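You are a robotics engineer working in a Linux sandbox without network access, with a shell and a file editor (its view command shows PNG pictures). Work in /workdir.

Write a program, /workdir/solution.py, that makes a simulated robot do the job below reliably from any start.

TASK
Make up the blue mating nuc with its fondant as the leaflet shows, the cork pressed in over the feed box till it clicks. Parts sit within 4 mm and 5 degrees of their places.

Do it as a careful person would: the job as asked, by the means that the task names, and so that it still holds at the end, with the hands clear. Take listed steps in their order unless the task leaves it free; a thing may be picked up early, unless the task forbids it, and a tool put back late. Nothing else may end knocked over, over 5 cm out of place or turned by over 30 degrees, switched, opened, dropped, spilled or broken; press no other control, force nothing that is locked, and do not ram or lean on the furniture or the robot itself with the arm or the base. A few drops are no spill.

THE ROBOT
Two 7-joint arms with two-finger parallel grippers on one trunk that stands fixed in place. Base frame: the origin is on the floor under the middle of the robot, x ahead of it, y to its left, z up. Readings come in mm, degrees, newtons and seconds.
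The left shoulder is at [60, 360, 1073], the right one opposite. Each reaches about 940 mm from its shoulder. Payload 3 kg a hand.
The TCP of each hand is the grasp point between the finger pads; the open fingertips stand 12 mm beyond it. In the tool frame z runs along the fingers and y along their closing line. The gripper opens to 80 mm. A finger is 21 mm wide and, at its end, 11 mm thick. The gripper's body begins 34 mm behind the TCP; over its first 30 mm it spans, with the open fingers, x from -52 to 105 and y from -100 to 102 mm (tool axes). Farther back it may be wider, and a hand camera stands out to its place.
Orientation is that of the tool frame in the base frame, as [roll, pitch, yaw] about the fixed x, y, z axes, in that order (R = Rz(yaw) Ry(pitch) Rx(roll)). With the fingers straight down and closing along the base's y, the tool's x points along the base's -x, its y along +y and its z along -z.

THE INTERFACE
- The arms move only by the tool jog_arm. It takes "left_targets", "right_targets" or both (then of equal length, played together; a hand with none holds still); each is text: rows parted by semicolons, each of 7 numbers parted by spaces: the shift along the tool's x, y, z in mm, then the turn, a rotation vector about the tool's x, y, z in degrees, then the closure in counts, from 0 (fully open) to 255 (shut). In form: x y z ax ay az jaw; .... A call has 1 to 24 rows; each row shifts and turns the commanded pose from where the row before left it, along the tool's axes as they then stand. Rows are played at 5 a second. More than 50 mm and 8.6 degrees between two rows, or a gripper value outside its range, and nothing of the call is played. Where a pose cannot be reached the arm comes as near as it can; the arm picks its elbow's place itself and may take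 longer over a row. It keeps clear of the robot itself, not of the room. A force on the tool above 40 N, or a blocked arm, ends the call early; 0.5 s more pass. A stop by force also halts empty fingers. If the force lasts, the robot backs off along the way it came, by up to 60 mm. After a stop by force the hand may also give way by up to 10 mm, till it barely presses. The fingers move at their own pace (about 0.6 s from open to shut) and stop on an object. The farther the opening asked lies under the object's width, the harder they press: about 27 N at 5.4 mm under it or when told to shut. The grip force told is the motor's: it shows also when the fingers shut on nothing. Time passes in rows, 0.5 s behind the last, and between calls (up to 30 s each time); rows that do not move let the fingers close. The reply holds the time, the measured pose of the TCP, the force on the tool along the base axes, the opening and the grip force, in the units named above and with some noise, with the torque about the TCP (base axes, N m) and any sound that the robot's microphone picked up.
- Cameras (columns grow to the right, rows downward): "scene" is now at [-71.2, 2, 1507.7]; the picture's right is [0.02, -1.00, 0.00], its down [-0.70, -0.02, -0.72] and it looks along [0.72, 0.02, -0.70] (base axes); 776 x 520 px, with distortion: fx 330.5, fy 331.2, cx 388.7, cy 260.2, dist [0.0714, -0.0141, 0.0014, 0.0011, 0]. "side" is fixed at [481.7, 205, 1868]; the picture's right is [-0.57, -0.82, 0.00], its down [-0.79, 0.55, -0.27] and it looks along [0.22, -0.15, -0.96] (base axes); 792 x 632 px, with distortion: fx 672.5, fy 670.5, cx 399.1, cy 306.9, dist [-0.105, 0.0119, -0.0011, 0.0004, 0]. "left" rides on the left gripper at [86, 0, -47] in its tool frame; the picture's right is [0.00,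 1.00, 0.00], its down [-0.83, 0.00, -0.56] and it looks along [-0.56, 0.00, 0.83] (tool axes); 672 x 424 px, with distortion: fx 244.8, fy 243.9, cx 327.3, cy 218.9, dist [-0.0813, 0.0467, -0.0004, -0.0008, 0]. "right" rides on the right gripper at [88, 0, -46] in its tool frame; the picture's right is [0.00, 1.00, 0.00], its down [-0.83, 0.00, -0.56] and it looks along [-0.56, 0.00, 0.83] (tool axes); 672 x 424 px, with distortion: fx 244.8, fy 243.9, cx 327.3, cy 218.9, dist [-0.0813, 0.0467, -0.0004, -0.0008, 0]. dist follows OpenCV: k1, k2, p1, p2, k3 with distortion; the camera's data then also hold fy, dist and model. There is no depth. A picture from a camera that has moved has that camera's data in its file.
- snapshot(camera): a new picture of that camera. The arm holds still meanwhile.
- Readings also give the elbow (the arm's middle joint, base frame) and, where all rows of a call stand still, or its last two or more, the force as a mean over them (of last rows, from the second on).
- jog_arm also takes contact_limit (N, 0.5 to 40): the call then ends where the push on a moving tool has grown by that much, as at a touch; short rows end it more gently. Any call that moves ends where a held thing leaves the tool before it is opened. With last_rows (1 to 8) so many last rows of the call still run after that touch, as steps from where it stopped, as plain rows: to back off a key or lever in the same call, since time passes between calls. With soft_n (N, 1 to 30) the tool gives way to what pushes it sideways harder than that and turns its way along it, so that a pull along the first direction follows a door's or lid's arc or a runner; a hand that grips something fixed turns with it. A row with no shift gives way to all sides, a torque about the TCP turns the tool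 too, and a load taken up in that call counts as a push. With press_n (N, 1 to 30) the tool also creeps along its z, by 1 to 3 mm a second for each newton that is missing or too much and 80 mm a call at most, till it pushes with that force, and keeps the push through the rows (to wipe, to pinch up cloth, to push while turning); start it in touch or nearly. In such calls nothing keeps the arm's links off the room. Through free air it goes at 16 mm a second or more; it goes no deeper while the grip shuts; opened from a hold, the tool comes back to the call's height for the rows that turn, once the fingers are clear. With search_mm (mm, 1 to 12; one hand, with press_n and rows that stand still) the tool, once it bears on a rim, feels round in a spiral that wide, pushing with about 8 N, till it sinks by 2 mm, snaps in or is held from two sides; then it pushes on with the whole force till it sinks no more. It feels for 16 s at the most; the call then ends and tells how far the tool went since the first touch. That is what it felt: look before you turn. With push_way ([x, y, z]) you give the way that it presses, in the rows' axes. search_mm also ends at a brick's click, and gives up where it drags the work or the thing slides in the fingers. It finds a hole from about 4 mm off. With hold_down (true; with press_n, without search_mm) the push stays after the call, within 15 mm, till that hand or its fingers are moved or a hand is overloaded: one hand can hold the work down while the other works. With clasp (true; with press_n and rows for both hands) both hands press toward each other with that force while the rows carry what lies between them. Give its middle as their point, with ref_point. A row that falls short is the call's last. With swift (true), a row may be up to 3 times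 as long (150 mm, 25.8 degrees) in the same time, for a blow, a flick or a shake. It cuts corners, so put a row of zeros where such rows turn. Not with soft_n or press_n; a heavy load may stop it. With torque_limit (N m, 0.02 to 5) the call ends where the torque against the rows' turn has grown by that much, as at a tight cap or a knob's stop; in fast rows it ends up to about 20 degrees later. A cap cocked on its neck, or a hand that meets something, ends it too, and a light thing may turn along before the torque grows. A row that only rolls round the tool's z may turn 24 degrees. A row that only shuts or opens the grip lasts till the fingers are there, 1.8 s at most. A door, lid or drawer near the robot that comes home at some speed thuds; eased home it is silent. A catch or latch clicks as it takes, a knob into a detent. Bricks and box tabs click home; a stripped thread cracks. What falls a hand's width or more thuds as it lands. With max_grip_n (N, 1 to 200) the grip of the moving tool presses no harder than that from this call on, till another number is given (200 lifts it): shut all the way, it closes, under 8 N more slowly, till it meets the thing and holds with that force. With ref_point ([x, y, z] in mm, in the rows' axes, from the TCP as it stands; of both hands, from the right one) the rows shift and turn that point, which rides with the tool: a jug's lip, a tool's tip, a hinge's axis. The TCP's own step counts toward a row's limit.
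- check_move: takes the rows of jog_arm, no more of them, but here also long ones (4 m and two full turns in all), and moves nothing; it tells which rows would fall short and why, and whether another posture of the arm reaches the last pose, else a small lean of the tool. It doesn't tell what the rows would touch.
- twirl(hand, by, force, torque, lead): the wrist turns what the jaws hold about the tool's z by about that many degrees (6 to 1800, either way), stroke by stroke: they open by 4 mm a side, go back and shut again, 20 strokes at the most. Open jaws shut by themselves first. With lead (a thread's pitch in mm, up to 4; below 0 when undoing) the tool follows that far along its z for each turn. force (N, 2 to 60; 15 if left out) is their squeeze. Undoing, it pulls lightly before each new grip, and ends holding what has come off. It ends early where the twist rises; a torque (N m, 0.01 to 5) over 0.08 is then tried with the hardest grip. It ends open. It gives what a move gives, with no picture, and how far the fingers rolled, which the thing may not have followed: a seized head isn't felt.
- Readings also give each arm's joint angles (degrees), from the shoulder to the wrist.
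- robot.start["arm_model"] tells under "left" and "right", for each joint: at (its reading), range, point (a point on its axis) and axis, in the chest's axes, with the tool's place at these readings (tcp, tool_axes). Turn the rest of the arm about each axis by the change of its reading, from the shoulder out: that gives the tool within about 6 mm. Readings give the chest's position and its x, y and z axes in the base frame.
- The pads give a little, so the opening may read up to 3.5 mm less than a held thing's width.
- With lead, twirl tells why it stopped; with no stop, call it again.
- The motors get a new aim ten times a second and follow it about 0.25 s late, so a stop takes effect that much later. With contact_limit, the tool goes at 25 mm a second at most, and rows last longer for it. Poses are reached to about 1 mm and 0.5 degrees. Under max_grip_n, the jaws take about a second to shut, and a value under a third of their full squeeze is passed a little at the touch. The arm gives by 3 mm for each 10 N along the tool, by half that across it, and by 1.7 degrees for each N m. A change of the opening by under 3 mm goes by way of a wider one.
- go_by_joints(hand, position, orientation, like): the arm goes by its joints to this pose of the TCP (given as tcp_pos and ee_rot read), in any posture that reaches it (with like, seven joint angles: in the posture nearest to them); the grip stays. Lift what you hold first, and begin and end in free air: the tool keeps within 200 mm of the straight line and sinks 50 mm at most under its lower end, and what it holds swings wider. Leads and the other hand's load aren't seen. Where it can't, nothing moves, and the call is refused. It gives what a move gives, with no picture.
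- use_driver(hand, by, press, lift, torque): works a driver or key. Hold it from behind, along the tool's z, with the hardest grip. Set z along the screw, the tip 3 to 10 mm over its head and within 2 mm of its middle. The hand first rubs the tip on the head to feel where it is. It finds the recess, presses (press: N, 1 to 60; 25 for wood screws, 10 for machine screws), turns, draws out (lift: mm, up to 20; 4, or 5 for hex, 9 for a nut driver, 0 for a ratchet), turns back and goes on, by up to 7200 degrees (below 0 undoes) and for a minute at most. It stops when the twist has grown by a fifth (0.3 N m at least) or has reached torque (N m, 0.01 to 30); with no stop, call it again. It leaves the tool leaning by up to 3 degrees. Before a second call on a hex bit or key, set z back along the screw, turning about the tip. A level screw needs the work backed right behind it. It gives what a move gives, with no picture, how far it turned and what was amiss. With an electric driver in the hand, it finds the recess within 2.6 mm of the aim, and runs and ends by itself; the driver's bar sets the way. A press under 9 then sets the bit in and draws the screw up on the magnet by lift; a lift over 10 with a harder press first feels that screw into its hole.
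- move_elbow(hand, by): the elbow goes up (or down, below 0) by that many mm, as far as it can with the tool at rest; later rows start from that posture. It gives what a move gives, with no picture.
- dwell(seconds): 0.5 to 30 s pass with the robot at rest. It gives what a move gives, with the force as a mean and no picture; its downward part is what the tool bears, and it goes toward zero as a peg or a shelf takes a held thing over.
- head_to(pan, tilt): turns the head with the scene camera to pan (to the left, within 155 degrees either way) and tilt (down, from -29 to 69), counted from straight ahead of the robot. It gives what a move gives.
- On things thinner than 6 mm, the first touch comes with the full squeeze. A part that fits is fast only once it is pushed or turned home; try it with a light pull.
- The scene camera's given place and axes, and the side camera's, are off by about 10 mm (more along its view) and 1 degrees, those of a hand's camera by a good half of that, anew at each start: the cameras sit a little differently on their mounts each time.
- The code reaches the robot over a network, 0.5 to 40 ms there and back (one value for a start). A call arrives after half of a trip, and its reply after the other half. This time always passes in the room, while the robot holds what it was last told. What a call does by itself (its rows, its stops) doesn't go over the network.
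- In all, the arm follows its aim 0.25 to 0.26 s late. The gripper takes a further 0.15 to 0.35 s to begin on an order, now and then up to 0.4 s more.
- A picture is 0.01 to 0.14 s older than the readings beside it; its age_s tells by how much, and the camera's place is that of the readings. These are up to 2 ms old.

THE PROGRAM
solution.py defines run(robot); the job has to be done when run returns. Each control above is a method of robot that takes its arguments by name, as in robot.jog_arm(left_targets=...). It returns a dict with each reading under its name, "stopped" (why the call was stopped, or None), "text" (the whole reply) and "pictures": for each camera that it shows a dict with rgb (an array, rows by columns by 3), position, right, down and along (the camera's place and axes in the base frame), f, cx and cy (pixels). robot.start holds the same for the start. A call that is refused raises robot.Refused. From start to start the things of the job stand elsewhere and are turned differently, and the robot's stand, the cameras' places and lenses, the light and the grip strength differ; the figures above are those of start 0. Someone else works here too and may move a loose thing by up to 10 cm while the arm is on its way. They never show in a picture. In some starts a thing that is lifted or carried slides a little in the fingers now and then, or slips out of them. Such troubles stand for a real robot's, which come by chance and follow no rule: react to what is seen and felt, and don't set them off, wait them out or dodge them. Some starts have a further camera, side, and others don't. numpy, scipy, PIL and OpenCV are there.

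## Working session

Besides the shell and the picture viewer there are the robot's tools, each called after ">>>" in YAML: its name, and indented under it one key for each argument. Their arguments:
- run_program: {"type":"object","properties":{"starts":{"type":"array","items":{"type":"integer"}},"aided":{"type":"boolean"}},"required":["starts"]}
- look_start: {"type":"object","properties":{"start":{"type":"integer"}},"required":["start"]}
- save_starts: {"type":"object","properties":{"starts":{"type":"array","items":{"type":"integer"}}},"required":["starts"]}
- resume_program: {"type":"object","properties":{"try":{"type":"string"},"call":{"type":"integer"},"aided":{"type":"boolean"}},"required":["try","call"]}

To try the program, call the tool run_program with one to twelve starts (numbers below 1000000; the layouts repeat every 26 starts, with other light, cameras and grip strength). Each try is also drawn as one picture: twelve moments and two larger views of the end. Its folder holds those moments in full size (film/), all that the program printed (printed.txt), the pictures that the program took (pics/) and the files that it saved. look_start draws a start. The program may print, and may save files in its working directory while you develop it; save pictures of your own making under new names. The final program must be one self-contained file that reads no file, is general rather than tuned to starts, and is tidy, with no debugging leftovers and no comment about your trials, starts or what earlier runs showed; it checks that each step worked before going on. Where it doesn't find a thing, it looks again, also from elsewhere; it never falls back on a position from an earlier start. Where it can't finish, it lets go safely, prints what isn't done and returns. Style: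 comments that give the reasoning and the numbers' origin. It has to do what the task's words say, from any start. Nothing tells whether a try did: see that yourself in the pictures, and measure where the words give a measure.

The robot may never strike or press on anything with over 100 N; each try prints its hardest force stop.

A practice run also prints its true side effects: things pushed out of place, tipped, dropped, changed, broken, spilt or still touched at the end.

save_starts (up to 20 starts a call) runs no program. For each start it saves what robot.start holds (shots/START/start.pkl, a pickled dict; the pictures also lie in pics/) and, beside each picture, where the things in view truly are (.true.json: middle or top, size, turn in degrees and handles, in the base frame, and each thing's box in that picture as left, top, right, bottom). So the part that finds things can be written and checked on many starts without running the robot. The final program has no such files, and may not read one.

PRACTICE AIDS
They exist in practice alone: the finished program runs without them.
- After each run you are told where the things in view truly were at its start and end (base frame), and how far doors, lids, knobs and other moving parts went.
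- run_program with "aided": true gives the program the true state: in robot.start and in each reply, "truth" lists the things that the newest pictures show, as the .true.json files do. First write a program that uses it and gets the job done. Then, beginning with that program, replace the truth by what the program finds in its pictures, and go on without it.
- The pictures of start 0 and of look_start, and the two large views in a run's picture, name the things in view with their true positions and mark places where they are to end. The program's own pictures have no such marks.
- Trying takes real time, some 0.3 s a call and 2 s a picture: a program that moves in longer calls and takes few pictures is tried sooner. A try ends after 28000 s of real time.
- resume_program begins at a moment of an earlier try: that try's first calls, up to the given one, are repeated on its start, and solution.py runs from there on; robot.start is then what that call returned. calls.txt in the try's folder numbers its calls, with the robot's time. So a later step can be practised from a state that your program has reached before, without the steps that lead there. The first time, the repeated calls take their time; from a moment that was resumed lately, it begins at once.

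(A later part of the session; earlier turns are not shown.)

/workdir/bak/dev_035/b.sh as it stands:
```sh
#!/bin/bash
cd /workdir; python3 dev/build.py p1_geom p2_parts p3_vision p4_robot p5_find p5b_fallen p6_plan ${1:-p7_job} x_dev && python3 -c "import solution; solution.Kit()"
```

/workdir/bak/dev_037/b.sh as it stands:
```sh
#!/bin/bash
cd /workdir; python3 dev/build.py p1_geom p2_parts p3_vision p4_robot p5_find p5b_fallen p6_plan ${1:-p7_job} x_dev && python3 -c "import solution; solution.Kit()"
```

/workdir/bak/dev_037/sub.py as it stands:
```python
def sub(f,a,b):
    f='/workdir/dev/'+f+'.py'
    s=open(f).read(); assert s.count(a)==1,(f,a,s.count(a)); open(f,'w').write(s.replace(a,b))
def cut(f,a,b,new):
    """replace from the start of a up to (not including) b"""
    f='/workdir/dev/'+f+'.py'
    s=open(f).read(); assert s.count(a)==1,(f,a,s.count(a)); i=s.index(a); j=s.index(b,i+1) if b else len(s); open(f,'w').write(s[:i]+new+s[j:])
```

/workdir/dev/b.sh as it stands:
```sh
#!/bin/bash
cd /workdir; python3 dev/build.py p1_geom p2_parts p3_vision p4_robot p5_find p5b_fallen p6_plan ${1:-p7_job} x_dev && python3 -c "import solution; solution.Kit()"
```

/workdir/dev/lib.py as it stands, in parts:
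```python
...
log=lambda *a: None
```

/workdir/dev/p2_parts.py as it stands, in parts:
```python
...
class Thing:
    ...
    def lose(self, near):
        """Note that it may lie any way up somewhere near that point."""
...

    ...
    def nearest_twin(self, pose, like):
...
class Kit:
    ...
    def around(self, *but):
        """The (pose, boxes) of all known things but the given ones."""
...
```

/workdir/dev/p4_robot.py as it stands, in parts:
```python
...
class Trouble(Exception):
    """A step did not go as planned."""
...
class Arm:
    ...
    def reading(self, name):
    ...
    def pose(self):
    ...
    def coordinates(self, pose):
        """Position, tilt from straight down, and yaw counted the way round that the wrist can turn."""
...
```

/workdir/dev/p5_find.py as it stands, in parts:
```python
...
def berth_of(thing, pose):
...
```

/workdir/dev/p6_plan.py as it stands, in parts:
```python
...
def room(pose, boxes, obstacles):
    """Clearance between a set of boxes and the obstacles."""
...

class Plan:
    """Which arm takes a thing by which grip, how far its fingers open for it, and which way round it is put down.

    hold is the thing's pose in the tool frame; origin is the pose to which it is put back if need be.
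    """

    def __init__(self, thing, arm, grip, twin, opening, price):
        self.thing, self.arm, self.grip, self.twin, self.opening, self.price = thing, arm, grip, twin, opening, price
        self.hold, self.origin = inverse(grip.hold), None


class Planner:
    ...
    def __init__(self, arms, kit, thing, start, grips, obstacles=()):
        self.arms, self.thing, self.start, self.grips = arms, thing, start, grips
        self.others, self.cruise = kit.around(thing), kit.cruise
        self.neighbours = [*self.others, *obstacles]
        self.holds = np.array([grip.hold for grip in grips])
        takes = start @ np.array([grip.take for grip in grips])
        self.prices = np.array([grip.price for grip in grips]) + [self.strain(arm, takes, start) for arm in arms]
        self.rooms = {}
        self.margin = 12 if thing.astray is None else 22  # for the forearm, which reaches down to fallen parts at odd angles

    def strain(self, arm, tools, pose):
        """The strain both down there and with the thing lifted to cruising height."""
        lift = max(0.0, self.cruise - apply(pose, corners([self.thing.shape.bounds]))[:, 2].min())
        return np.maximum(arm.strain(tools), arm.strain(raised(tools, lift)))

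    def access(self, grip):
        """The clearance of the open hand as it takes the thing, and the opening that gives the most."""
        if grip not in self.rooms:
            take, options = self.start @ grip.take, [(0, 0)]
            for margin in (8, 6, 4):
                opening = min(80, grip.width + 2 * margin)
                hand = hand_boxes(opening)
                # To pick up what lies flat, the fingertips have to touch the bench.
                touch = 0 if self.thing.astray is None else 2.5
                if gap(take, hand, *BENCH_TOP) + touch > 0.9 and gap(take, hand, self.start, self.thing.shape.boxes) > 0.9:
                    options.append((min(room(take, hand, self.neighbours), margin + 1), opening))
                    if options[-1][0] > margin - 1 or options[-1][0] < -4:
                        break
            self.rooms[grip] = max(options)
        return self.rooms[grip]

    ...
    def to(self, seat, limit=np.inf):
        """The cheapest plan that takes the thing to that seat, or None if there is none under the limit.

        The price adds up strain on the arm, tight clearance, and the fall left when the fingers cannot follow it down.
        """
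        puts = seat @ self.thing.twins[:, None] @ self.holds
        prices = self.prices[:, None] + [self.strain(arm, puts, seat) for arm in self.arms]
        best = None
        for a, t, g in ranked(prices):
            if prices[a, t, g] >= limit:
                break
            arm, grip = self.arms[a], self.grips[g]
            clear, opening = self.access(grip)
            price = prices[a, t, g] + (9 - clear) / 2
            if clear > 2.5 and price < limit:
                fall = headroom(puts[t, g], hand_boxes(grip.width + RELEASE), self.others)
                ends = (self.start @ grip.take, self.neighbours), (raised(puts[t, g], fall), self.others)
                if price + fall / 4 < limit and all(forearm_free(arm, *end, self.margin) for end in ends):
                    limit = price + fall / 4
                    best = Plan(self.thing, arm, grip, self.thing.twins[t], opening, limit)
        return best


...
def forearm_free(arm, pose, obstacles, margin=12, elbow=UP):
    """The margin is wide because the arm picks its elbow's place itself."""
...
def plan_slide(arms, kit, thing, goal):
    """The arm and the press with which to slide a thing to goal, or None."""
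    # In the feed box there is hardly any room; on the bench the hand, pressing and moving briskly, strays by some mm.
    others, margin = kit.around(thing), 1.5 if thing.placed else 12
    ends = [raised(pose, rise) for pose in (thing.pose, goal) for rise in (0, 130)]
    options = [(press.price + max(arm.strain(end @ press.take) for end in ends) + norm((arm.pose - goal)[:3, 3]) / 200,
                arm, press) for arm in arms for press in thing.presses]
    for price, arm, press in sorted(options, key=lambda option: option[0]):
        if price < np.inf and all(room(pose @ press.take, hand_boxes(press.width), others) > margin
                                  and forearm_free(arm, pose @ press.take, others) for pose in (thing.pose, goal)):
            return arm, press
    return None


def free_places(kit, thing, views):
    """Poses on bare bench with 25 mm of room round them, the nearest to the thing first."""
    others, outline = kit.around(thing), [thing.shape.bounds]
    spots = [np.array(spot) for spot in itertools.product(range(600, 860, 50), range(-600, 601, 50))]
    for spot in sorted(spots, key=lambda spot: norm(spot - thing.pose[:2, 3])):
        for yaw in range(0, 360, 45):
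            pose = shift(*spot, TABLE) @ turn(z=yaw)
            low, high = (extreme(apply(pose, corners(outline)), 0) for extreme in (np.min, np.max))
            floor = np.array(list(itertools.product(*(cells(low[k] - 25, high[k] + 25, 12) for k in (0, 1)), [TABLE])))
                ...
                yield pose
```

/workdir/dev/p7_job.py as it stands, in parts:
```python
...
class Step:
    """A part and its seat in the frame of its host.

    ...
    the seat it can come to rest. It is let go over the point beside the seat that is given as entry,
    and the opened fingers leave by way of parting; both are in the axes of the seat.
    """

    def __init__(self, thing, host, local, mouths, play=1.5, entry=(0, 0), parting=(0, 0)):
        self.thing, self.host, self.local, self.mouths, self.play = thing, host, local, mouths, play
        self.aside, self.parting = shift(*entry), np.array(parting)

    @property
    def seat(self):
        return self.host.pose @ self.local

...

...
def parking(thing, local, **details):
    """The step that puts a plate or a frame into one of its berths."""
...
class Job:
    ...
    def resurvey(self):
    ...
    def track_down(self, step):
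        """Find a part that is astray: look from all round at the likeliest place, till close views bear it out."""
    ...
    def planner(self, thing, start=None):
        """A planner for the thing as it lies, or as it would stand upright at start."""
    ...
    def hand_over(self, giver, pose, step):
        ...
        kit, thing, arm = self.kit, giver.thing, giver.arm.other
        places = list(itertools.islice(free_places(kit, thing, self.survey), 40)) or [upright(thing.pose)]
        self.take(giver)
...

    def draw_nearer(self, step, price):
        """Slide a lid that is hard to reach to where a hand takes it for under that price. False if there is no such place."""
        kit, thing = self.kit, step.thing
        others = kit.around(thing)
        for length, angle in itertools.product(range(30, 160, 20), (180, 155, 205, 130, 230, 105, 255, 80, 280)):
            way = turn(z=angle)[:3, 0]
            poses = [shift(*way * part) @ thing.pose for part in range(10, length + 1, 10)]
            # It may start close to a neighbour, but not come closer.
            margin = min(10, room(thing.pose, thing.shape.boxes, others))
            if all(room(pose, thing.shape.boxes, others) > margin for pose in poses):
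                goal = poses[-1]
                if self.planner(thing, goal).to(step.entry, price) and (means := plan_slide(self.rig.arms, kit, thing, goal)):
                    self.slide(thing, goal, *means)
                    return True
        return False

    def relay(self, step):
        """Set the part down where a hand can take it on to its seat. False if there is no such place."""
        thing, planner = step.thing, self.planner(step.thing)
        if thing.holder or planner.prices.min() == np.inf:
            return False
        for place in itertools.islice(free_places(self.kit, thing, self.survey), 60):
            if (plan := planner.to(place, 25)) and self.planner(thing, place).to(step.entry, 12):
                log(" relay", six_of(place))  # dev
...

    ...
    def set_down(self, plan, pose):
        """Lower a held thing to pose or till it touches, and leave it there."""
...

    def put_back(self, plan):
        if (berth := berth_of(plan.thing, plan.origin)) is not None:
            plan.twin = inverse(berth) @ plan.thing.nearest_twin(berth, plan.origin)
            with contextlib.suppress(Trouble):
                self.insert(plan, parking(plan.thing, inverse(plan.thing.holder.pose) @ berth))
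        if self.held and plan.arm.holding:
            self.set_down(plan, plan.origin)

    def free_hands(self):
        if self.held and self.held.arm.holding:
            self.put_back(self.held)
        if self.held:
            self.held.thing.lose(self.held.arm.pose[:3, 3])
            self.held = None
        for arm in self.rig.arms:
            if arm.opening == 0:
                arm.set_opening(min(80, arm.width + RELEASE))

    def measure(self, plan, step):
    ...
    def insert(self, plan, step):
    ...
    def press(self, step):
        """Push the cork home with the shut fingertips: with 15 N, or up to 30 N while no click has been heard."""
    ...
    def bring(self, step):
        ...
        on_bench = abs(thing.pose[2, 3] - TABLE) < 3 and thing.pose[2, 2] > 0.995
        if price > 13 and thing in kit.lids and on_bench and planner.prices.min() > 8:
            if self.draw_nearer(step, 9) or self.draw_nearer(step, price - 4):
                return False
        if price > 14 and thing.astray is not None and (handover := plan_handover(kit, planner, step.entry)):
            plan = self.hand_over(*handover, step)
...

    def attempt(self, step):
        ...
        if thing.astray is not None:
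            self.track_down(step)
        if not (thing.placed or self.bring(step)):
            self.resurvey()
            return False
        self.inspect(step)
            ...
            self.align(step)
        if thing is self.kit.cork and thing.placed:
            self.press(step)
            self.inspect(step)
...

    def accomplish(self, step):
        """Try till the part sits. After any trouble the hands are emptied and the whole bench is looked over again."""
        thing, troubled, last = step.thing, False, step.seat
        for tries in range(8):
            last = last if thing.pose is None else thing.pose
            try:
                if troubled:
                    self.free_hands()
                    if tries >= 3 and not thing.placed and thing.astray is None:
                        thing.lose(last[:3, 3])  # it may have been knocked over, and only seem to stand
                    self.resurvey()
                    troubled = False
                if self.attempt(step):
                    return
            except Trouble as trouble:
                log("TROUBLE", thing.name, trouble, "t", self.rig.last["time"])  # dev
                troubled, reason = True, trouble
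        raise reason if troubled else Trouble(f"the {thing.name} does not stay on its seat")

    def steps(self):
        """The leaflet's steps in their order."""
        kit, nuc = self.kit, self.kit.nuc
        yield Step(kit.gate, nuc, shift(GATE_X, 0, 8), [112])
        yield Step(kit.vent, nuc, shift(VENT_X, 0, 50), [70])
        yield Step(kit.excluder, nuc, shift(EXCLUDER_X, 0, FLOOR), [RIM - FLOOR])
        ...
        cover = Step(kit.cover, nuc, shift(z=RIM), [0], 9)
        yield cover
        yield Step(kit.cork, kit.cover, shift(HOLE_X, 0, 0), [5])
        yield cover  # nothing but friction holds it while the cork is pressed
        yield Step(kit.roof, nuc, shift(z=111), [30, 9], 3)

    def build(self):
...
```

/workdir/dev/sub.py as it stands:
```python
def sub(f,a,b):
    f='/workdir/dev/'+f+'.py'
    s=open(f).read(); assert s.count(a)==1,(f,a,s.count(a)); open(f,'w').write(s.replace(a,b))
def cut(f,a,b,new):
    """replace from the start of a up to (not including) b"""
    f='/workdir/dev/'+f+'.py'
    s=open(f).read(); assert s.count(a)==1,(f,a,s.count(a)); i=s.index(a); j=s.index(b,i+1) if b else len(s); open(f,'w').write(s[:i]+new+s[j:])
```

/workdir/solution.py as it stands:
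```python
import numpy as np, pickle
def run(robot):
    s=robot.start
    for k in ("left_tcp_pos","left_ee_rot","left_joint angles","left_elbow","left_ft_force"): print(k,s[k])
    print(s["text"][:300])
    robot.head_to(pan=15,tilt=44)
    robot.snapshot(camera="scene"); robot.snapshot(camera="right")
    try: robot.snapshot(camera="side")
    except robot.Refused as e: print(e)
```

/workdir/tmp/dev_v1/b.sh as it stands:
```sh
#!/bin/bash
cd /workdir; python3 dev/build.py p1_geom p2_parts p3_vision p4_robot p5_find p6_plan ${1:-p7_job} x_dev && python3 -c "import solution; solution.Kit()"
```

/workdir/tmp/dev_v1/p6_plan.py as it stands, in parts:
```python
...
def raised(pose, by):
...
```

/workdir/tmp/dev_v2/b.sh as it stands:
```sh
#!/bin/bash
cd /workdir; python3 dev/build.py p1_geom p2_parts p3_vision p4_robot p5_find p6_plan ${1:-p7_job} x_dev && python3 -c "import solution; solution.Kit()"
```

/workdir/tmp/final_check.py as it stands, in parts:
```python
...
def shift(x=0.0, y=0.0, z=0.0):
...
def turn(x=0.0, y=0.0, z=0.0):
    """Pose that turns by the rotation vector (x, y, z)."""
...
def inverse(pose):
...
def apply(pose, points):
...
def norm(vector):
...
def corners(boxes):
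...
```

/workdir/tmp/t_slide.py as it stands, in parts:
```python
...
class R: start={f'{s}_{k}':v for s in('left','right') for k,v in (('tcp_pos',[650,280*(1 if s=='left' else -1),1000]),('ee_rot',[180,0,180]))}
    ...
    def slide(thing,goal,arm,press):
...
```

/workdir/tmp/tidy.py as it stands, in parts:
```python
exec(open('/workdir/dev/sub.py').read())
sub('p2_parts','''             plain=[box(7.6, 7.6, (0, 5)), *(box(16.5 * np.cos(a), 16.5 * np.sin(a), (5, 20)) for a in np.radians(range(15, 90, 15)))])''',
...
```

```bash
cd /workdir; cat dev/p5b_fallen.py; cat runs/0[34]*/log.txt | grep -o "heard: [a-z ,]*" | sort | uniq -c; grep -n "clicks" dev/p*.py | cut -c1-170
```

```text
# ---------------------------------------------------------------------------
# Finding a part that has fallen and may lie any way up
# ---------------------------------------------------------------------------
CELL = 6.0  # of the grid in which the views are laid over each other
SQUARE = poses_of(Rotation.create_group("O"))  # the 24 ways to turn a cube


def confusable(one, two):
    """Whether two colours overlap."""
    a, b = np.reshape(one, (-1, 1, 3, 2)), np.reshape(two, (1, -1, 3, 2))
    return (np.maximum(a[..., 0], b[..., 0]) < np.minimum(a[..., 1], b[..., 1])).all(2).any()


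def likelihood(kit, thing, views):
    """A grid round where the thing went astray, and how far the views agree that it fills each point (-1 to 1)."""
    # There is room for a bounce of 330 mm to either side. The leaflet stands beyond 970, out of any hand's reach.
    axes = np.arange(500, 970, CELL), thing.astray[1] + span(330, CELL), TABLE + np.arange(1.5, 230, CELL)
    grid = np.stack(np.meshgrid(*axes, indexing="ij"), -1)
    points, others = grid.reshape(-1, 3), kit.around(thing)
    alike = [other for other in kit.known if other is not thing and confusable(thing.colour, other.colour)]
    pro, contra = np.zeros((2, len(points)))
    for view in views:
        tint = cv2.morphologyEx(view.tint(thing.colour), cv2.MORPH_CLOSE, np.ones((5, 5)))  # fills the plates' slits
        seen = view.sees(points, others)
        # In front of a known thing of like colour, the colour tells little.
        pro[seen] += view.values(0.8 * view.without(tint, alike) + 0.2 * tint, points[seen])
        contra[seen] += 1 - view.values(tint, points[seen])
    return grid, ((pro - contra - 0.2) / (pro + contra + 1)).reshape(grid.shape[:3])


def flatness(poses):
    """1 for a thing that lies level on one of its sides, fading out by 15 degrees."""
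    return np.abs(poses[..., 2, :3]).max(-1) ** 60


def climb(shape, poses, score, steps, dice):
    """Shake each pose by ever smaller steps (mm), keeping what scores better. The best come first."""
    middle, worth = shift(*shape.middle), score(poses)
    for step in steps:
        turns, shifts = dice.normal(0, step, (2, len(poses), 3))
        tried = poses @ middle @ poses_of(Rotation.from_rotvec(turns * 2.5 / norm(shape.size)), shifts) @ inverse(middle)
        new = score(tried)
        poses, worth = np.where((new > worth)[:, None, None], tried, poses), np.maximum(new, worth)
    return poses[np.argsort(-worth)]


def distinct(shape, poses, apart, count):
    """The first poses that do not fill the same space as an earlier one, to within that distance."""
    chosen, places = [], apply_all(poses, corners([shape.bounds]))
    while len(poses) and len(chosen) < count:
        chosen.append(poses[0])
        far = np.linalg.norm(places[:, :, None] - places[0], axis=3).min(2).max(1) > apart
        poses, places = poses[far], places[far]
    return np.array(chosen)


def rough_poses(kit, thing, views):
    """Draw random poses to the thing's colour and then to its edges, and give the best."""
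    shape, dice = thing.shape, np.random.default_rng(len(views))
    grid, values = likelihood(kit, thing, views)
    if not len(likely := grid[values > 0.1]):
        return
    values = np.pad(values, 1, constant_values=-1)
    ways = np.array([way for way in itertools.product((-1, 0, 1), repeat=3) if any(way)])
    shell = shape.middle + ways * (shape.size / 2 + 10)

    def lookup(places):
        cell = np.clip(((places - grid[0, 0, 0]) / CELL + 1.5).astype(int), 0, np.array(values.shape) - 1)
        return values[cell[..., 0], cell[..., 1], cell[..., 2]]

    def colour(poses):
        """The colour has to fill the thing and end round it; and what has fallen lies low, and mostly flat."""
        inside, outside = apply_all(poses, shape.core[:60]), apply_all(poses, shell)
        rest = flatness(poses) / 10 - (inside[..., 2].mean(1) - TABLE) / 500
        return lookup(inside).mean(1) - np.maximum(lookup(outside), 0).mean(1) + rest

    def edges(blur):
        few = np.linspace(0, len(shape.points) - 1, 70).astype(int)
        grains = [(view, view.grain(blur) + directions(view.tint(thing.colour), blur) / 2) for view in views]
        return lambda poses: colour(poses) / 2 + np.mean([view.agreement(shape, few, poses, grain)
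                                                          for view, grain in grains], 0)

    flat = poses_of(Rotation.from_euler("z", dice.uniform(0, 7, (6000, 1)))) @ dice.choice(SQUARE, 6000)
    poses = np.concatenate([flat, poses_of(Rotation.from_quat(dice.normal(size=(6000, 4))))])
    poses[:, :3, 3] = dice.choice(likely, 12000) - np.einsum("nij,nj->ni", poses[:, :3, :3], dice.choice(shape.core, 12000))
    poses = climb(shape, poses, colour, [12] * 4, dice)[:2000]
    poses = distinct(shape, climb(shape, poses, colour, np.linspace(10, 2, 50), dice), 12, 200)
    poses = distinct(shape, climb(shape, poses, edges(4.0), np.linspace(5, 1, 40), dice), 8, 5)
    # A thing fills about the same space turned over or end for end, so each is tried those ways too.
    flips = SQUARE[np.abs(np.abs(SQUARE[:, :3, :3]) @ shape.size - shape.size).max(1) < 35]
    pivot = shift(*shape.points.mean(0))
    flips, fine = pivot @ flips @ inverse(pivot), edges(1.5)
    for pose in poses:
        yield from climb(shape, pose @ flips, fine, np.linspace(3, 0.5, 60), dice)[:4]


def handle_shows(views, pose, others):
    """Whether there is wood wherever the roof's handle would be in sight (-1 to 1); its white edges tell too little."""
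    core, screens = apply(pose, HANDLE.core), [*others, (pose, ROOF.boxes[:-1])]
    shown = np.concatenate([view.values(view.tint(PINE), core)[view.sees(core, screens)] for view in views])
    return (2 * shown.sum() - len(shown)) / (len(shown) + 30)


def find_fallen(kit, thing, views):
    """The pose of a thing that is astray, and its credit."""
    shape, others, fits = thing.shape, kit.around(thing), [(0.0, None, 0.0)]
    for pose in rough_poses(kit, thing, views):
        pose = refine(views, shape, pose, pose @ shift(*shape.middle), [4] * 6, others, (4, 3, 2, 1.5, 1.5))
        core = apply(pose, shape.core)
        buried = sum(other.shape.contains(apply(inverse(other.pose), core)) for other in kit.known if other is not thing)
        if np.mean(buried + (core[:, 2] < TABLE - 3)) < 0.15:
            worth = credit(views, thing, pose, others)
            # Where the views leave a doubt, lying level is likelier than not, and right way up than upside down.
            rank = worth + support(views, shape, pose, others) + flatness(pose) / 8 + pose[2, 2] / 50
            # It has to rest on something, neither floating nor sunk in by more than the 1.5 mm that a fit errs.
            rank -= np.clip(abs(room(pose, shape.boxes, [*others, BENCH_TOP])) - 1.5, 0, 5) / 16
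            rank += handle_shows(views, pose, others) / 3 if thing is kit.roof else 0
            # Of the turns that leave it the same, the one whose sides stand upright suits the fingers.
            fits.append((rank, min(pose @ thing.twins, key=lambda twin: abs(twin[2, 1])), worth))
    return max(fits, key=lambda fit: fit[0])[1:]
      3 heard: pop
     72 heard: snap
     17 heard: thud
      3 heard: thud, thud
dev/p0_head.py:4:inner cover, cork (pressed till it clicks), roof.
dev/p4_robot.py:53:        self.clicks = 0
dev/p4_robot.py:61:        self.clicks += any(sound in str(self.last.get("heard")) for sound in ("click", "snap"))
dev/p7_job.py:500:        while arm.reading("ft_force")[2] < (15 if self.rig.clicks else 30) and arm.aim[2, 3] > touch[2, 3] - 18:
dev/p7_job.py:503:        log("  pressed", round(arm.pose[2, 3] - touch[2, 3], 1), arm.reading("ft_force"), self.rig.clicks)  # dev
dev/p7_job.py:507:        if proud and not self.rig.clicks:
dev/p7_job.py:586:        self.rig.clicks = 0
dev/p7_job.py:657:            elif step.thing is self.kit.cork and not self.rig.clicks:
```

```bash
cd /workdir; export OMP_NUM_THREADS=1; python3 - <<'EOF'
exec(open('/workdir/dev/sub.py').read())
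# the cork's catch
sub('p4_robot','        self.clicks = 0\n','        self.latched = False  # whether the cork has been heard to click home\n')
sub('p4_robot','''        self.clicks += any(sound in str(self.last.get("heard")) for sound in ("click", "snap"))
''','''        sounds = str(self.last.get("heard"))
        self.latched = (self.latched or "click" in sounds or "snap" in sounds) and "pop" not in sounds
''')
sub('p7_job','(15 if self.rig.clicks else 30)','(15 if self.rig.latched else 30)')
sub('p7_job','arm.reading("ft_force"), self.rig.clicks)','arm.reading("ft_force"), self.rig.latched)')
sub('p7_job','if proud and not self.rig.clicks:','if proud and not self.rig.latched:')
sub('p7_job','        self.rig.clicks = 0\n','        self.rig.latched = False\n')
sub('p7_job','is self.kit.cork and not self.rig.clicks:','is self.kit.cork and not self.rig.latched:')
sub('p7_job','''        if thing is self.kit.cork and thing.placed:
            self.press(step)''','''        if thing is self.kit.cork and thing.placed and not self.rig.latched:
            self.press(step)''')
sub('p7_job','''            self.track_down(step)
        if not (thing.placed or''','''            self.track_down(step)
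        elif thing is self.kit.cork and thing.placed:
            thing.pose = step.seat  # it has gone wherever the cover went
        if not (thing.placed or''')
# steps beneath the roof
sub('p7_job','''both are in the axes of the seat.
    """

    def __init__(self, thing, host, local, mouths, play=1.5, entry=(0, 0), parting=(0, 0)):
        self.thing, self.host, self.local, self.mouths, self.play = thing, host, local, mouths, play
        self.aside, self.parting = shift(*entry), np.array(parting)
''','''both are in the axes of the seat.
    beneath are the steps of loose parts that this one will hide.
    """

    def __init__(self, thing, host, local, mouths, play=1.5, entry=(0, 0), parting=(0, 0), beneath=()):
        self.thing, self.host, self.local, self.mouths, self.play = thing, host, local, mouths, play
        self.aside, self.parting, self.beneath = shift(*entry), np.array(parting), beneath
''')
sub('p7_job','''                    troubled = False
                if self.attempt(step):''','''                    troubled = False
                if tries and thing.pose is not None and thing.astray is None and not thing.placed:
                    for earlier in step.beneath:  # whatever the last try did may have shifted them
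                        self.accomplish(earlier)
                if self.attempt(step):''')
sub('p7_job','''        yield cover
        yield Step(kit.cork, kit.cover, shift(HOLE_X, 0, 0), [5])
        yield cover  # nothing but friction holds it while the cork is pressed
        yield Step(kit.roof, nuc, shift(z=111), [30, 9], 3)
''','''        # Nothing but friction holds the cover while the cork is pressed, so it is looked at again.
        closing = cover, Step(kit.cork, kit.cover, shift(HOLE_X, 0, 0), [5]), cover
        yield from closing
        yield Step(kit.roof, nuc, shift(z=111), [30, 9], 3, beneath=closing)
''')
# sliding in stages
cut('p7_job','    def draw_nearer(self, step, price):','    def relay(self, step):','''    def draw_nearer(self, step, price):
        """Slide a lid that has that price to a place where it is easy to take, or at least easier. False if there is none.

        If it is out of reach and no single slide cures that, a short one toward the robot makes a start.
        """
        kit, thing = self.kit, step.thing
        others, angles = kit.around(thing), (180, 155, 205, 130, 230, 105, 255, 80, 280)
        slides = list(itertools.product((9, price - 4), range(30, 160, 20), angles))
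        if price == np.inf:
            slides += [(None, 30, angle) for angle in angles[:5]]
        for limit, length, angle in slides:
            way = turn(z=angle)[:3, 0]
            poses = [shift(*way * part) @ thing.pose for part in range(10, length + 1, 10)]
            # It may start close to a neighbour, but not come closer.
            margin = min(10, room(thing.pose, thing.shape.boxes, others))
            if all(room(pose, thing.shape.boxes, others) > margin for pose in poses):
                helps = limit is None or self.planner(thing, poses[-1]).to(step.entry, limit)
                if helps and (means := plan_slide(self.rig.arms, kit, thing, poses[-1])):
                    self.slide(thing, poses[-1], *means)
                    return True
        return False

''')
sub('p7_job','''        if price > 13 and thing in kit.lids and on_bench and planner.prices.min() > 8:
            if self.draw_nearer(step, 9) or self.draw_nearer(step, price - 4):
                return False
''','''        if price > 13 and thing in kit.lids and on_bench and planner.prices.min() > 8 and self.draw_nearer(step, price):
            return False
''')
# putting back
cut('p7_job','    def put_back(self, plan):','    def free_hands(self):','''    def put_back(self, plan):
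        """Return a held part to where it came from, else to a free place, else to whatever lies under the hand."""
        arm = plan.arm
        if (berth := berth_of(plan.thing, plan.origin)) is not None:
            plan.twin = inverse(berth) @ plan.thing.nearest_twin(berth, plan.origin)
            with contextlib.suppress(Trouble):
                self.insert(plan, parking(plan.thing, inverse(plan.thing.holder.pose) @ berth))
        # Hanging in line with the pads, it may not reach as far as the hand did when it rolled to take it.
        places = itertools.chain([plan.origin], free_places(self.kit, plan.thing, plan.origin, self.survey))
        reached = (place for place in places if carrying_strain(self.kit, plan.thing, arm, place, inverse(plan.hold)) < np.inf)
        for _ in range(3):
            if self.held and arm.holding and (place := next(reached, None)) is not None:
                with contextlib.suppress(Trouble):
                    self.set_down(plan, place)
        if self.held and arm.holding:
            arm.go(raised(arm.aim, TABLE - arm.aim[2, 3]), step=3, contact_limit=3)

''')
sub('p7_job','free_places(kit, thing, self.survey)','free_places(kit, thing, thing.pose, self.survey)')
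sub('p7_job','free_places(self.kit, thing, self.survey)','free_places(self.kit, thing, thing.pose, self.survey)')
sub('p6_plan','''def free_places(kit, thing, views):
    """Poses on bare bench with 25 mm of room round them, the nearest to the thing first."""''','''def free_places(kit, thing, near, views):
    """Poses on bare bench with 25 mm of room round them, the nearest to that pose first."""''')
sub('p6_plan','norm(spot - thing.pose[:2, 3])','norm(spot - near[:2, 3])')
sub('p6_plan','''class Plan:
''','''def carrying_strain(kit, thing, arm, pose, tools):
    """The strain with the thing at that pose and lifted from there to cruising height; tools are poses in its frame."""
    lift = max(0.0, kit.cruise - apply(pose, corners([thing.shape.bounds]))[:, 2].min())
    return np.maximum(arm.strain(pose @ tools), arm.strain(raised(pose @ tools, lift)))


class Plan:
''')
cut('p6_plan','    def strain(self, arm, tools, pose):','    def access(self, grip):','')
sub('p6_plan','''        self.arms, self.thing, self.start, self.grips = arms, thing, start, grips
        self.others, self.cruise = kit.around(thing), kit.cruise
''','''        self.arms, self.thing, self.start, self.grips = arms, thing, start, grips
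        self.others, self.strain = kit.around(thing), functools.partial(carrying_strain, kit, thing)
''')
sub('p6_plan','''        takes = start @ np.array([grip.take for grip in grips])
        self.prices = np.array([grip.price for grip in grips]) + [self.strain(arm, takes, start) for arm in arms]''','''        takes = np.array([grip.take for grip in grips])
        self.prices = np.array([grip.price for grip in grips]) + [self.strain(arm, start, takes) for arm in arms]''')
sub('p6_plan','''        puts = seat @ self.thing.twins[:, None] @ self.holds
        prices = self.prices[:, None] + [self.strain(arm, puts, seat) for arm in self.arms]
        best = None
''','''        holds = self.thing.twins[:, None] @ self.holds
        prices = self.prices[:, None] + [self.strain(arm, seat, holds) for arm in self.arms]
        puts, best = seat @ holds, None
''')
EOF
grep -n "cruise" dev/p6_plan.py | cut -c1-150; bash dev/b.sh
sed -i 's/r=job.draw_nearer(step,9) or (.second.,job.draw_nearer(step,price-4))/r=job.draw_nearer(step,price)/; s/if r==(.second.,False): break/if not r: break/' tmp/t_slide.py; python3 tmp/t_slide.py
```

```text
24:    lift = max(0.0, kit.cruise - apply(pose, corners([thing.shape.bounds]))[:, 2].min())
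113:    height = kit.cruise + max(150, np.linalg.norm(corners([giver.thing.shape.bounds]) - between, axis=1).max())
041_start204 0 price inf inf
   slide [948.7 472.5] [918.7 472.5] left [ 887.  511.  787.    0.   25. -163.] [(42.0, 12.8), (14.7, 16.8)]
True 8.6 s
041_start204 1 price inf inf
   slide [918.7 472.5] [888.7 472.5] left [ 876.  459.  788.    0.   15. -163.] [(44.9, 46.9), (15.9, 45.9)]
True 1.5 s
041_start204 2 price 20.239258700372737 17.67831361805588
   slide [888.7 472.5] [870.6 404.9] left [ 863.  407.  788.    0.   10. -163.] [(38.4, 29.8), (18.5, 25.9)]
True 1.0 s
041_start204 3 price 8.63952524763632 6.989464844717665
041_start214 0 price inf inf
   slide [889.4 169.6] [839.4 169.6] left [ 846.  176.  788.    0.   10. -188.] [(61.2, 32.0), (14.5, 34.2)]
True 1.0 s
041_start214 1 price 7.2614578587434835 5.695183959752418
042_start232 0 price inf 0.0
```

```bash
cd /workdir; export OMP_NUM_THREADS=1; python3 - <<'EOF'
exec(open('/workdir/dev/sub.py').read())
sub('p6_plan','and forearm_free(arm, pose @ press.take, others) for pose in (thing.pose, goal)):','and forearm_free(arm, pose @ press.take, others, margin + 10) for pose in (thing.pose, goal)):')
cut('p7_job','    def accomplish(self, step):','    def steps(self):','''    def accomplish(self, step):
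        """Try till the part sits. After any trouble the hands are emptied and the whole bench is looked over again."""
        thing, troubles, troubled, last = step.thing, [], False, step.seat
        for tries in range(10):
            last = last if thing.pose is None else thing.pose
            try:
                if troubled:
                    self.free_hands()
                    if len(troubles) >= 3 and not thing.placed and thing.astray is None:
                        thing.lose(last[:3, 3])  # it may have been knocked over, and only seem to stand
                    self.resurvey()
                    troubled = False
                if tries and thing.pose is not None and thing.astray is None and not thing.placed:
                    for earlier in step.beneath:  # whatever the last try did may have shifted them
                        self.accomplish(earlier)
                if self.attempt(step):
                    return
            except Trouble as trouble:
                log("TROUBLE", thing.name, trouble, "t", self.rig.last["time"])  # dev
                troubles.append(trouble)
                troubled = True
        raise troubles[-1] if troubled else Trouble(f"the {thing.name} does not stay on its seat")

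''')
EOF
bash dev/b.sh; python3 tmp/t_slide.py
```

```text
041_start204 0 price inf inf
   slide [948.7 472.5] [918.7 472.5] left [ 888.  511.  787.    0.   20. -163.] [(52.2, 32.4), (24.2, 30.1)]
True 9.0 s
041_start204 1 price inf inf
   slide [918.7 472.5] [888.7 472.5] left [ 876.  459.  788.    0.   15. -163.] [(44.9, 46.9), (15.9, 45.9)]
True 1.5 s
041_start204 2 price 20.239258700372737 17.67831361805588
   slide [888.7 472.5] [870.6 404.9] left [ 863.  407.  788.    0.   10. -163.] [(38.4, 29.8), (18.5, 25.9)]
True 0.8 s
041_start204 3 price 8.63952524763632 6.989464844717665
041_start214 0 price inf inf
   slide [889.4 169.6] [839.4 169.6] left [ 846.  176.  788.    0.   10. -188.] [(61.2, 32.0), (14.5, 34.2)]
True 0.7 s
041_start214 1 price 7.2614578587434835 5.695183959752418
042_start232 0 price inf 0.0
```

```bash
cd /workdir; bash dev/b.sh; cat >> solution.py <<'EOF'

_orig = Job.draw_nearer
def _bad(self, step, price):
    global forearm_free
    if step.thing is self.kit.roof and not getattr(self, 'did', 0):
        self.did = 1
        thing, arm = step.thing, self.rig.left
        goal = shift(-57.9, -69, 0) @ thing.pose
        press = min(thing.presses, key=lambda p: norm(arm.coordinates(thing.pose @ p.take) - [920, 406, 787, 0, 25, -163]))
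        keep, forearm_free = forearm_free, lambda *a: True
        try:
            self.slide(thing, goal, arm, press)
        finally:
            forearm_free = keep
        return True
    return _orig(self, step, price)
Job.draw_nearer = _bad
EOF
python3 -c "import solution"
```

```text
(no output)
```

>>> run_program:
  starts: [230,256]

```text
start 230: the program ran to its end; ended at 2496 s after 941 calls; force stops 0; side effects: none; picture: runs/044_start230/film.png
truly, at the start (base frame, mm): mating nuc middle [639.0, 161.0, 800.0], turned -97.0 degrees; comb frame middle [673.0, 514.0, 811.0], turned -88.0 degrees; comb frame middle [674.0, 469.0, 811.0], turned -88.0 degrees; comb frame middle [675.0, 424.0, 811.0], turned -88.0 degrees; comb frame middle [677.0, 379.0, 811.0], turned -88.0 degrees; entrance gate middle [811.0, 160.0, 801.0], turned -94.0 degrees; queen excluder middle [807.0, 105.0, 799.0], turned -94.0 degrees; vent screen middle [804.0, 50.0, 780.0], turned -94.0 degrees; feed box middle [634.0, -72.0, 790.0], turned -95.0 degrees; fondant block middle [704.0, -302.0, 783.0], turned 12.0 degrees; fondant block middle [594.0, -155.0, 783.0], turned -96.0 degrees; inner cover middle [845.0, -149.0, 750.0], turned 98.0 degrees; nuc roof middle [949.0, 472.0, 769.0], turned 107.0 degrees; cork middle [609.0, -240.0, 750.0], turned 51.0 degrees; frame stand middle [675.0, 446.0, 796.0], turned -88.0 degrees; slotted block middle [807.0, 103.0, 753.0], turned -94.0 degrees
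truly, at the end (base frame, mm): mating nuc middle [638.0, 161.0, 800.0], turned -97.0 degrees; comb frame middle [636.0, 137.0, 812.0], turned -97.0 degrees; comb frame middle [642.0, 202.0, 812.0], turned -96.0 degrees; comb frame middle [639.0, 170.0, 812.0], turned -97.0 degrees; comb frame middle [647.0, 235.0, 812.0], turned -97.0 degrees; entrance gate middle [650.0, 262.0, 803.0], turned -96.0 degrees; queen excluder middle [634.0, 117.0, 805.0], turned -96.0 degrees; vent screen middle [624.0, 35.0, 824.0], turned -96.0 degrees; feed box middle [629.0, 79.0, 802.0], turned -97.0 degrees; fondant block middle [604.0, 82.0, 799.0], turned 84.0 degrees; fondant block middle [654.0, 77.0, 799.0], turned -97.0 degrees; inner cover middle [580.0, 100.0, 871.0], turned -86.0 degrees; nuc roof middle [650.0, 159.0, 896.0], turned 85.0 degrees; cork middle [585.0, 30.0, 870.0], turned 106.0 degrees; comb honey pack middle [655.0, 820.0, 749.0], turned -85.0 degrees; frame stand middle [675.0, 446.0, 796.0], turned -88.0 degrees
Stopped: the nuc is not where it was.
Not in place: roof, inner cover.

start 256: the program ran to its end; ended at 1425 s after 590 calls; force stops 0; side effects: none; picture: runs/044_start256/film.png
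truly, at the start (base frame, mm): mating nuc middle [639.0, 161.0, 800.0], turned -97.0 degrees; comb frame middle [673.0, 514.0, 811.0], turned -88.0 degrees; comb frame middle [674.0, 469.0, 811.0], turned -88.0 degrees; comb frame middle [675.0, 424.0, 811.0], turned -88.0 degrees; comb frame middle [677.0, 379.0, 811.0], turned -88.0 degrees; entrance gate middle [811.0, 160.0, 801.0], turned -94.0 degrees; queen excluder middle [807.0, 105.0, 799.0], turned -94.0 degrees; vent screen middle [804.0, 50.0, 780.0], turned -94.0 degrees; feed box middle [634.0, -72.0, 790.0], turned -95.0 degrees; fondant block middle [704.0, -302.0, 783.0], turned 12.0 degrees; fondant block middle [594.0, -155.0, 783.0], turned -96.0 degrees; inner cover middle [845.0, -149.0, 750.0], turned 98.0 degrees; nuc roof middle [949.0, 472.0, 769.0], turned 107.0 degrees; cork middle [609.0, -240.0, 750.0], turned 51.0 degrees; frame stand middle [675.0, 446.0, 796.0], turned -88.0 degrees; slotted block middle [807.0, 103.0, 753.0], turned -94.0 degrees
truly, at the end (base frame, mm): mating nuc middle [639.0, 161.0, 800.0], turned -97.0 degrees; comb frame middle [639.0, 170.0, 812.0], turned -97.0 degrees; comb frame middle [635.0, 137.0, 812.0], turned -97.0 degrees; comb frame middle [644.0, 202.0, 812.0], turned -97.0 degrees; comb frame middle [647.0, 235.0, 812.0], turned -97.0 degrees; entrance gate middle [651.0, 263.0, 803.0], turned -96.0 degrees; queen excluder middle [633.0, 117.0, 805.0], turned -97.0 degrees; vent screen middle [625.0, 36.0, 824.0], turned 83.0 degrees; feed box middle [630.0, 78.0, 802.0], turned -97.0 degrees; fondant block middle [605.0, 83.0, 799.0], turned 83.0 degrees; fondant block middle [653.0, 76.0, 799.0], turned -97.0 degrees; inner cover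 middle [638.0, 149.0, 870.0], turned 83.0 degrees; nuc roof middle [894.0, 406.0, 769.0], turned 107.0 degrees; cork middle [646.0, 219.0, 869.0], turned 107.0 degrees; comb honey pack middle [655.0, 820.0, 749.0], turned -85.0 degrees; frame stand middle [675.0, 446.0, 796.0], turned -88.0 degrees
Stopped: the cork has fallen and is not to be seen.
Not in place: roof, cork.
```

```bash
cd /workdir; export OMP_NUM_THREADS=1; tail -17 solution.py > tmp/bad_hook.py; head -3 tmp/bad_hook.py; bash dev/b.sh; grep -c "_bad" solution.py; awk '/STEP roof/{f=1} f' runs/044_start256/log.txt | grep -v "  at " | cut -c1-200 | head -90
```

```text
_orig = Job.draw_nearer
def _bad(self, step, price):
0
STEP roof t 567.4
 slide left [-49.2  75.4   0. ] [ 919.2  405.   786.9    0.    25.  -163.1]
   [v62]
  see roof [ 0.4 -0.8  0.2] 1.0
   [v63]
  see roof [0.6 0.3 0. ] 0.65
  STOP left row 7 (left hand): the force on the tool changed by as much [919.9 406.7 791.4] goal [920.8 405.6 778.5] [0.3, 0.3, 0.5]
  HEARD 583.0 ['the left forearm leant on something, up to 11 N'] None
  found nuc [636.9 149.1 -96.5] 0.67
  found roof [893.7 405.1 107. ] 0.81
  found frame stand [675.  445.7  91.5] 0.68
  found slotted block [806.8 104.2  86.2] 0.93
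   [v64]
  unsure 0.0
  fits [16 12 13 11]
 placed [ 4.7 -9.2  0.2  0.1 -0.1  0.1] 0.17
   [v65]
TROUBLE inner cover the inner cover is not to be seen at its seat t 608.9
  found nuc [637.2 149.3 -96.7] 0.58
  found roof [893.7 405.  107. ] 0.83
  found frame stand [675.  445.6  91.4] 0.67
  found slotted block [806.9 104.1  86.2] 0.94
   [v66]
  fallen (array([576.3, 102. , 871.7]), array([ -0.5,   0.2, 100. ])) 0.91
  fallen (array([576.5, 101.9, 871.1]), array([   1. ,    0.1, -100. ])) 0.92
  fits [15 14 12 11]
   [v67]
TROUBLE inner cover no hand gets at the inner cover t 644.2
  found nuc [637.3 149.3 -96.7] 0.58
  found roof [893.8 405.1 106.9] 0.81
  found frame stand [675.1 445.9  91.4] 0.71
  found slotted block [806.9 104.1  86.2] 0.94
   [v68]
  fallen (array([576.6, 102.1, 871.9]), array([ -0.4,   0.2, 100. ])) 0.91
  fallen (array([576.5, 102. , 871. ]), array([   1. ,    0.2, -100. ])) 0.91
  fits [15 15 14 11]
   [v69]
TROUBLE inner cover no hand gets at the inner cover t 692.6
  found nuc [637.1 149.2 -96.7] 0.58
  found roof [893.6 405.1 106.9] 0.78
  found frame stand [675.  445.7  91.5] 0.56
  found slotted block [806.8 104.   86.2] 0.96
   [v70]
  fallen (array([576.3, 102. , 871.7]), array([ -0.5,   0.2, 100. ])) 0.92
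  fallen (array([576.5, 102. , 871. ]), array([  -1. ,   -0.3, -100. ])) 0.93
  fits [14 11 13 10]
   [v71]
TROUBLE inner cover no hand gets at the inner cover t 738.2
  found nuc [637.2 149.2 -96.7] 0.57
  found roof [893.6 405.1 106.9] 0.77
  found frame stand [674.8 445.6  91.4] 0.7
  found slotted block [806.9 103.9  86.2] 0.95
   [v72]
  fallen (array([576.3, 101.8, 871.4]), array([ -0.7,   0.1, 100. ])) 0.91
  fallen (array([576.5, 101.9, 871. ]), array([   0.9,    0.1, -100. ])) 0.93
  fits [15 13 14 10]
   [v73]
TROUBLE inner cover no hand gets at the inner cover t 782.4
  found nuc [637.2 149.2 -96.7] 0.56
  found roof [893.7 405.  107. ] 0.83
  found frame stand [674.9 445.7  91.5] 0.77
  found slotted block [806.8 104.   86.2] 0.95
   [v74]
  fallen (array([576.4, 102. , 871.8]), array([ -0.6,   0.1, 100. ])) 0.91
  fallen (array([576.5, 102. , 871. ]), array([   1. ,    0.3, -100. ])) 0.92
  fits [13 13 12 11]
   [v75]
TROUBLE inner cover no hand gets at the inner cover t 829.6
  found nuc [637.  149.1 -96.7] 0.58
  found roof [893.4 405.  106.9] 0.79
  found frame stand [674.8 445.7  91.5] 0.63
  found slotted block [806.8 104.   86.2] 0.95
   [v76]
  fallen (array([576.3, 101.9, 871.9]), array([ -0.6,   0.1, 100. ])) 0.92
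  fallen (array([576.5, 102. , 871. ]), array([  -1.1,   -0.1, -100. ])) 0.91
  fits [15 13 15 12]
   [v77]
TROUBLE inner cover no hand gets at the inner cover t 873.3
  found nuc [637.2 149.1 -96.7] 0.59
  found roof [893.6 404.9 106.9] 0.81
  found frame stand [674.9 445.6  91.5] 0.6
  found slotted block [806.8 103.8  86.3] 0.93
   [v78]
  fallen (array([576.3, 101.7, 871.6]), array([ -0.7,   0.2, 100. ])) 0.92
  fallen (array([576.6, 101.8, 871. ]), array([   0.9,    0.2, -100. ])) 0.91
  fits [14 14 12 11]
   [v79]
TROUBLE inner cover no hand gets at the inner cover t 917.1
  found nuc [637.  149.2 -96.7] 0.57
  found roof [893.6 405.  106.9] 0.82
```

```bash
cd /workdir; awk '/STEP roof/{f=1} f' runs/044_start230/log.txt | grep -v "  at \|found " | cut -c1-170 | head -100
```

```text
STEP roof t 585.1
 slide left [-48.6  75.9   0. ] [ 921.1  406.4  786.9   -0.    25.  -162.6]
   [v60]
  see roof [-0.7  0.5  0. ] 0.99
   [v61]
  see roof [-0.1  0.5 -0.1] 0.99
  STOP left row 7 (left hand): the force on the tool changed by as much [920.2 404.8 791.4] goal [919.6 403.8 779.2] [-0.3, -0.1, 0.1]
  HEARD 599.6 ['the left forearm leant on something, up to 15 N'] None
   [v62]
  unsure 0.0
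  fits [16 17 19 17]
 placed [ 4.5 -7.8 -0.1 -0.1 -0.1  0. ] 0.17
   [v63]
TROUBLE inner cover the inner cover is not to be seen at its seat t 625.2
   [v64]
  fallen (array([580.9, 100. , 871.4]), array([ -0.6,   0.1, 100. ])) 0.81
  fallen (array([580.1, 100.2, 871. ]), array([  -0.6,    0.1, -100. ])) 0.9
  fits [18 16 15 12]
   [v65]
TROUBLE inner cover no hand gets at the inner cover t 658.8
   [v66]
  fallen (array([580.7, 100.1, 871.2]), array([ -0.7,   0.2, 100. ])) 0.84
  fallen (array([580.2, 100.2, 871.1]), array([  -0.6,    0.1, -100. ])) 0.92
  fits [20 17 17 12]
   [v67]
TROUBLE inner cover no hand gets at the inner cover t 703.3
   [v68]
  fallen (array([580.7,  99.7, 871.4]), array([ -0.6,   0.1, 100. ])) 0.85
  fallen (array([580.2, 100.1, 871.1]), array([   0.5,   -0.1, -100. ])) 0.91
  fits [18 16 15 12]
   [v69]
TROUBLE inner cover no hand gets at the inner cover t 747.9
   [v70]
  fallen (array([580.6,  99.8, 871.2]), array([ -0.8,   0.2, 100. ])) 0.92
  fallen (array([580.3, 100.1, 870.9]), array([   0.6,   -0. , -100. ])) 0.94
  fits [17 18 15 12]
   [v71]
TROUBLE inner cover no hand gets at the inner cover t 793.3
   [v72]
  fallen (array([580.7, 100. , 871.5]), array([ -0.7,   0.3, 100. ])) 0.85
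  fallen (array([580.1, 100.2, 871.1]), array([  -0.6,    0.2, -100. ])) 0.9
  fits [21 15 16 13]
   [v73]
TROUBLE inner cover no hand gets at the inner cover t 840.3
   [v74]
  fallen (array([580.8, 100. , 871.5]), array([ -0.5,   0.2, 100. ])) 0.89
  fallen (array([580.3, 100.3, 870.9]), array([   0.6,   -0. , -100. ])) 0.92
  fits [17 15 16 10]
   [v75]
TROUBLE inner cover no hand gets at the inner cover t 883.6
   [v76]
  fallen (array([580.9, 100.2, 871.3]), array([ -0.6,   0.2, 100. ])) 0.89
  fallen (array([580.3, 100.3, 870.9]), array([  -0.6,   -0.3, -100. ])) 0.89
  fits [18 14 15 14]
   [v77]
TROUBLE inner cover no hand gets at the inner cover t 924.8
   [v78]
  fallen (array([580.6, 100.1, 871.3]), array([ -0.7,   0.3, 100. ])) 0.89
  fallen (array([580.1, 100.1, 871. ]), array([  -0.7,    0.1, -100. ])) 0.9
  fits [18 16 17 12]
   [v79]
TROUBLE inner cover no hand gets at the inner cover t 968.5
   [v80]
  fallen (array([580.8, 100.1, 871.2]), array([ -0.6,   0.2, 100. ])) 0.9
  fallen (array([580.3, 100.3, 870.9]), array([   0.6,    0. , -100. ])) 0.9
  fits [19 18 15 13]
   [v81]
TROUBLE inner cover no hand gets at the inner cover t 1010.9
TROUBLE roof no hand gets at the inner cover t 1010.9
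   [v82]
  fallen (array([580.9,  99.8, 871.3]), array([ -0.7,   0.1, 100. ])) 0.85
  fallen (array([580.3, 100.1, 870.9]), array([   0.6,    0. , -100. ])) 0.89
  fits [20 17 16 13]
   [v83]
TROUBLE inner cover no hand gets at the inner cover t 1054.2
   [v84]
  fallen (array([580.8,  99.8, 871.2]), array([ -0.8,   0.2, 100. ])) 0.85
  fallen (array([580.3, 100.1, 870.9]), array([   0.5,   -0.2, -100. ])) 0.89
  fits [16 14 15 12]
   [v85]
TROUBLE inner cover no hand gets at the inner cover t 1098.9
   [v86]
  fallen (array([580.3,  99.9, 871.2]), array([ -0.8,   0.2, 100. ])) 0.93
  fallen (array([580.2, 100.1, 871. ]), array([   0.6,   -0.2, -100. ])) 0.93
  fits [20 14 15 12]
   [v87]
TROUBLE inner cover no hand gets at the inner cover t 1143.3
  elbow [  38.   -6.  -31.  131.  -20.   22. -157.]
  elbow [  38.   -6.  -31.  131.  -20.   22. -157.]
   [v88]
  fallen (array([580.7,  99.9, 871.2]), array([ -0.9,   0.3, 100. ])) 0.84
  fallen (array([580.3, 100.2, 871. ]), array([   0.6,   -0. , -100. ])) 0.91
  fits [18 14 14 12]
   [v89]
TROUBLE inner cover no hand gets at the inner cover t 1187.9
  elbow [  47.   -7.  -40.  131.  -22.   22. -156.]
  elbow [  47.   -7.  -40.  131.  -22.   22. -156.]
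   [v90]
  fallen (array([580.6, 100.1, 871.4]), array([ -0.6,   0.2, 100. ])) 0.86
  fallen (array([580.2, 100.2, 870.9]), array([   0.7,   -0.1, -100. ])) 0.92
```

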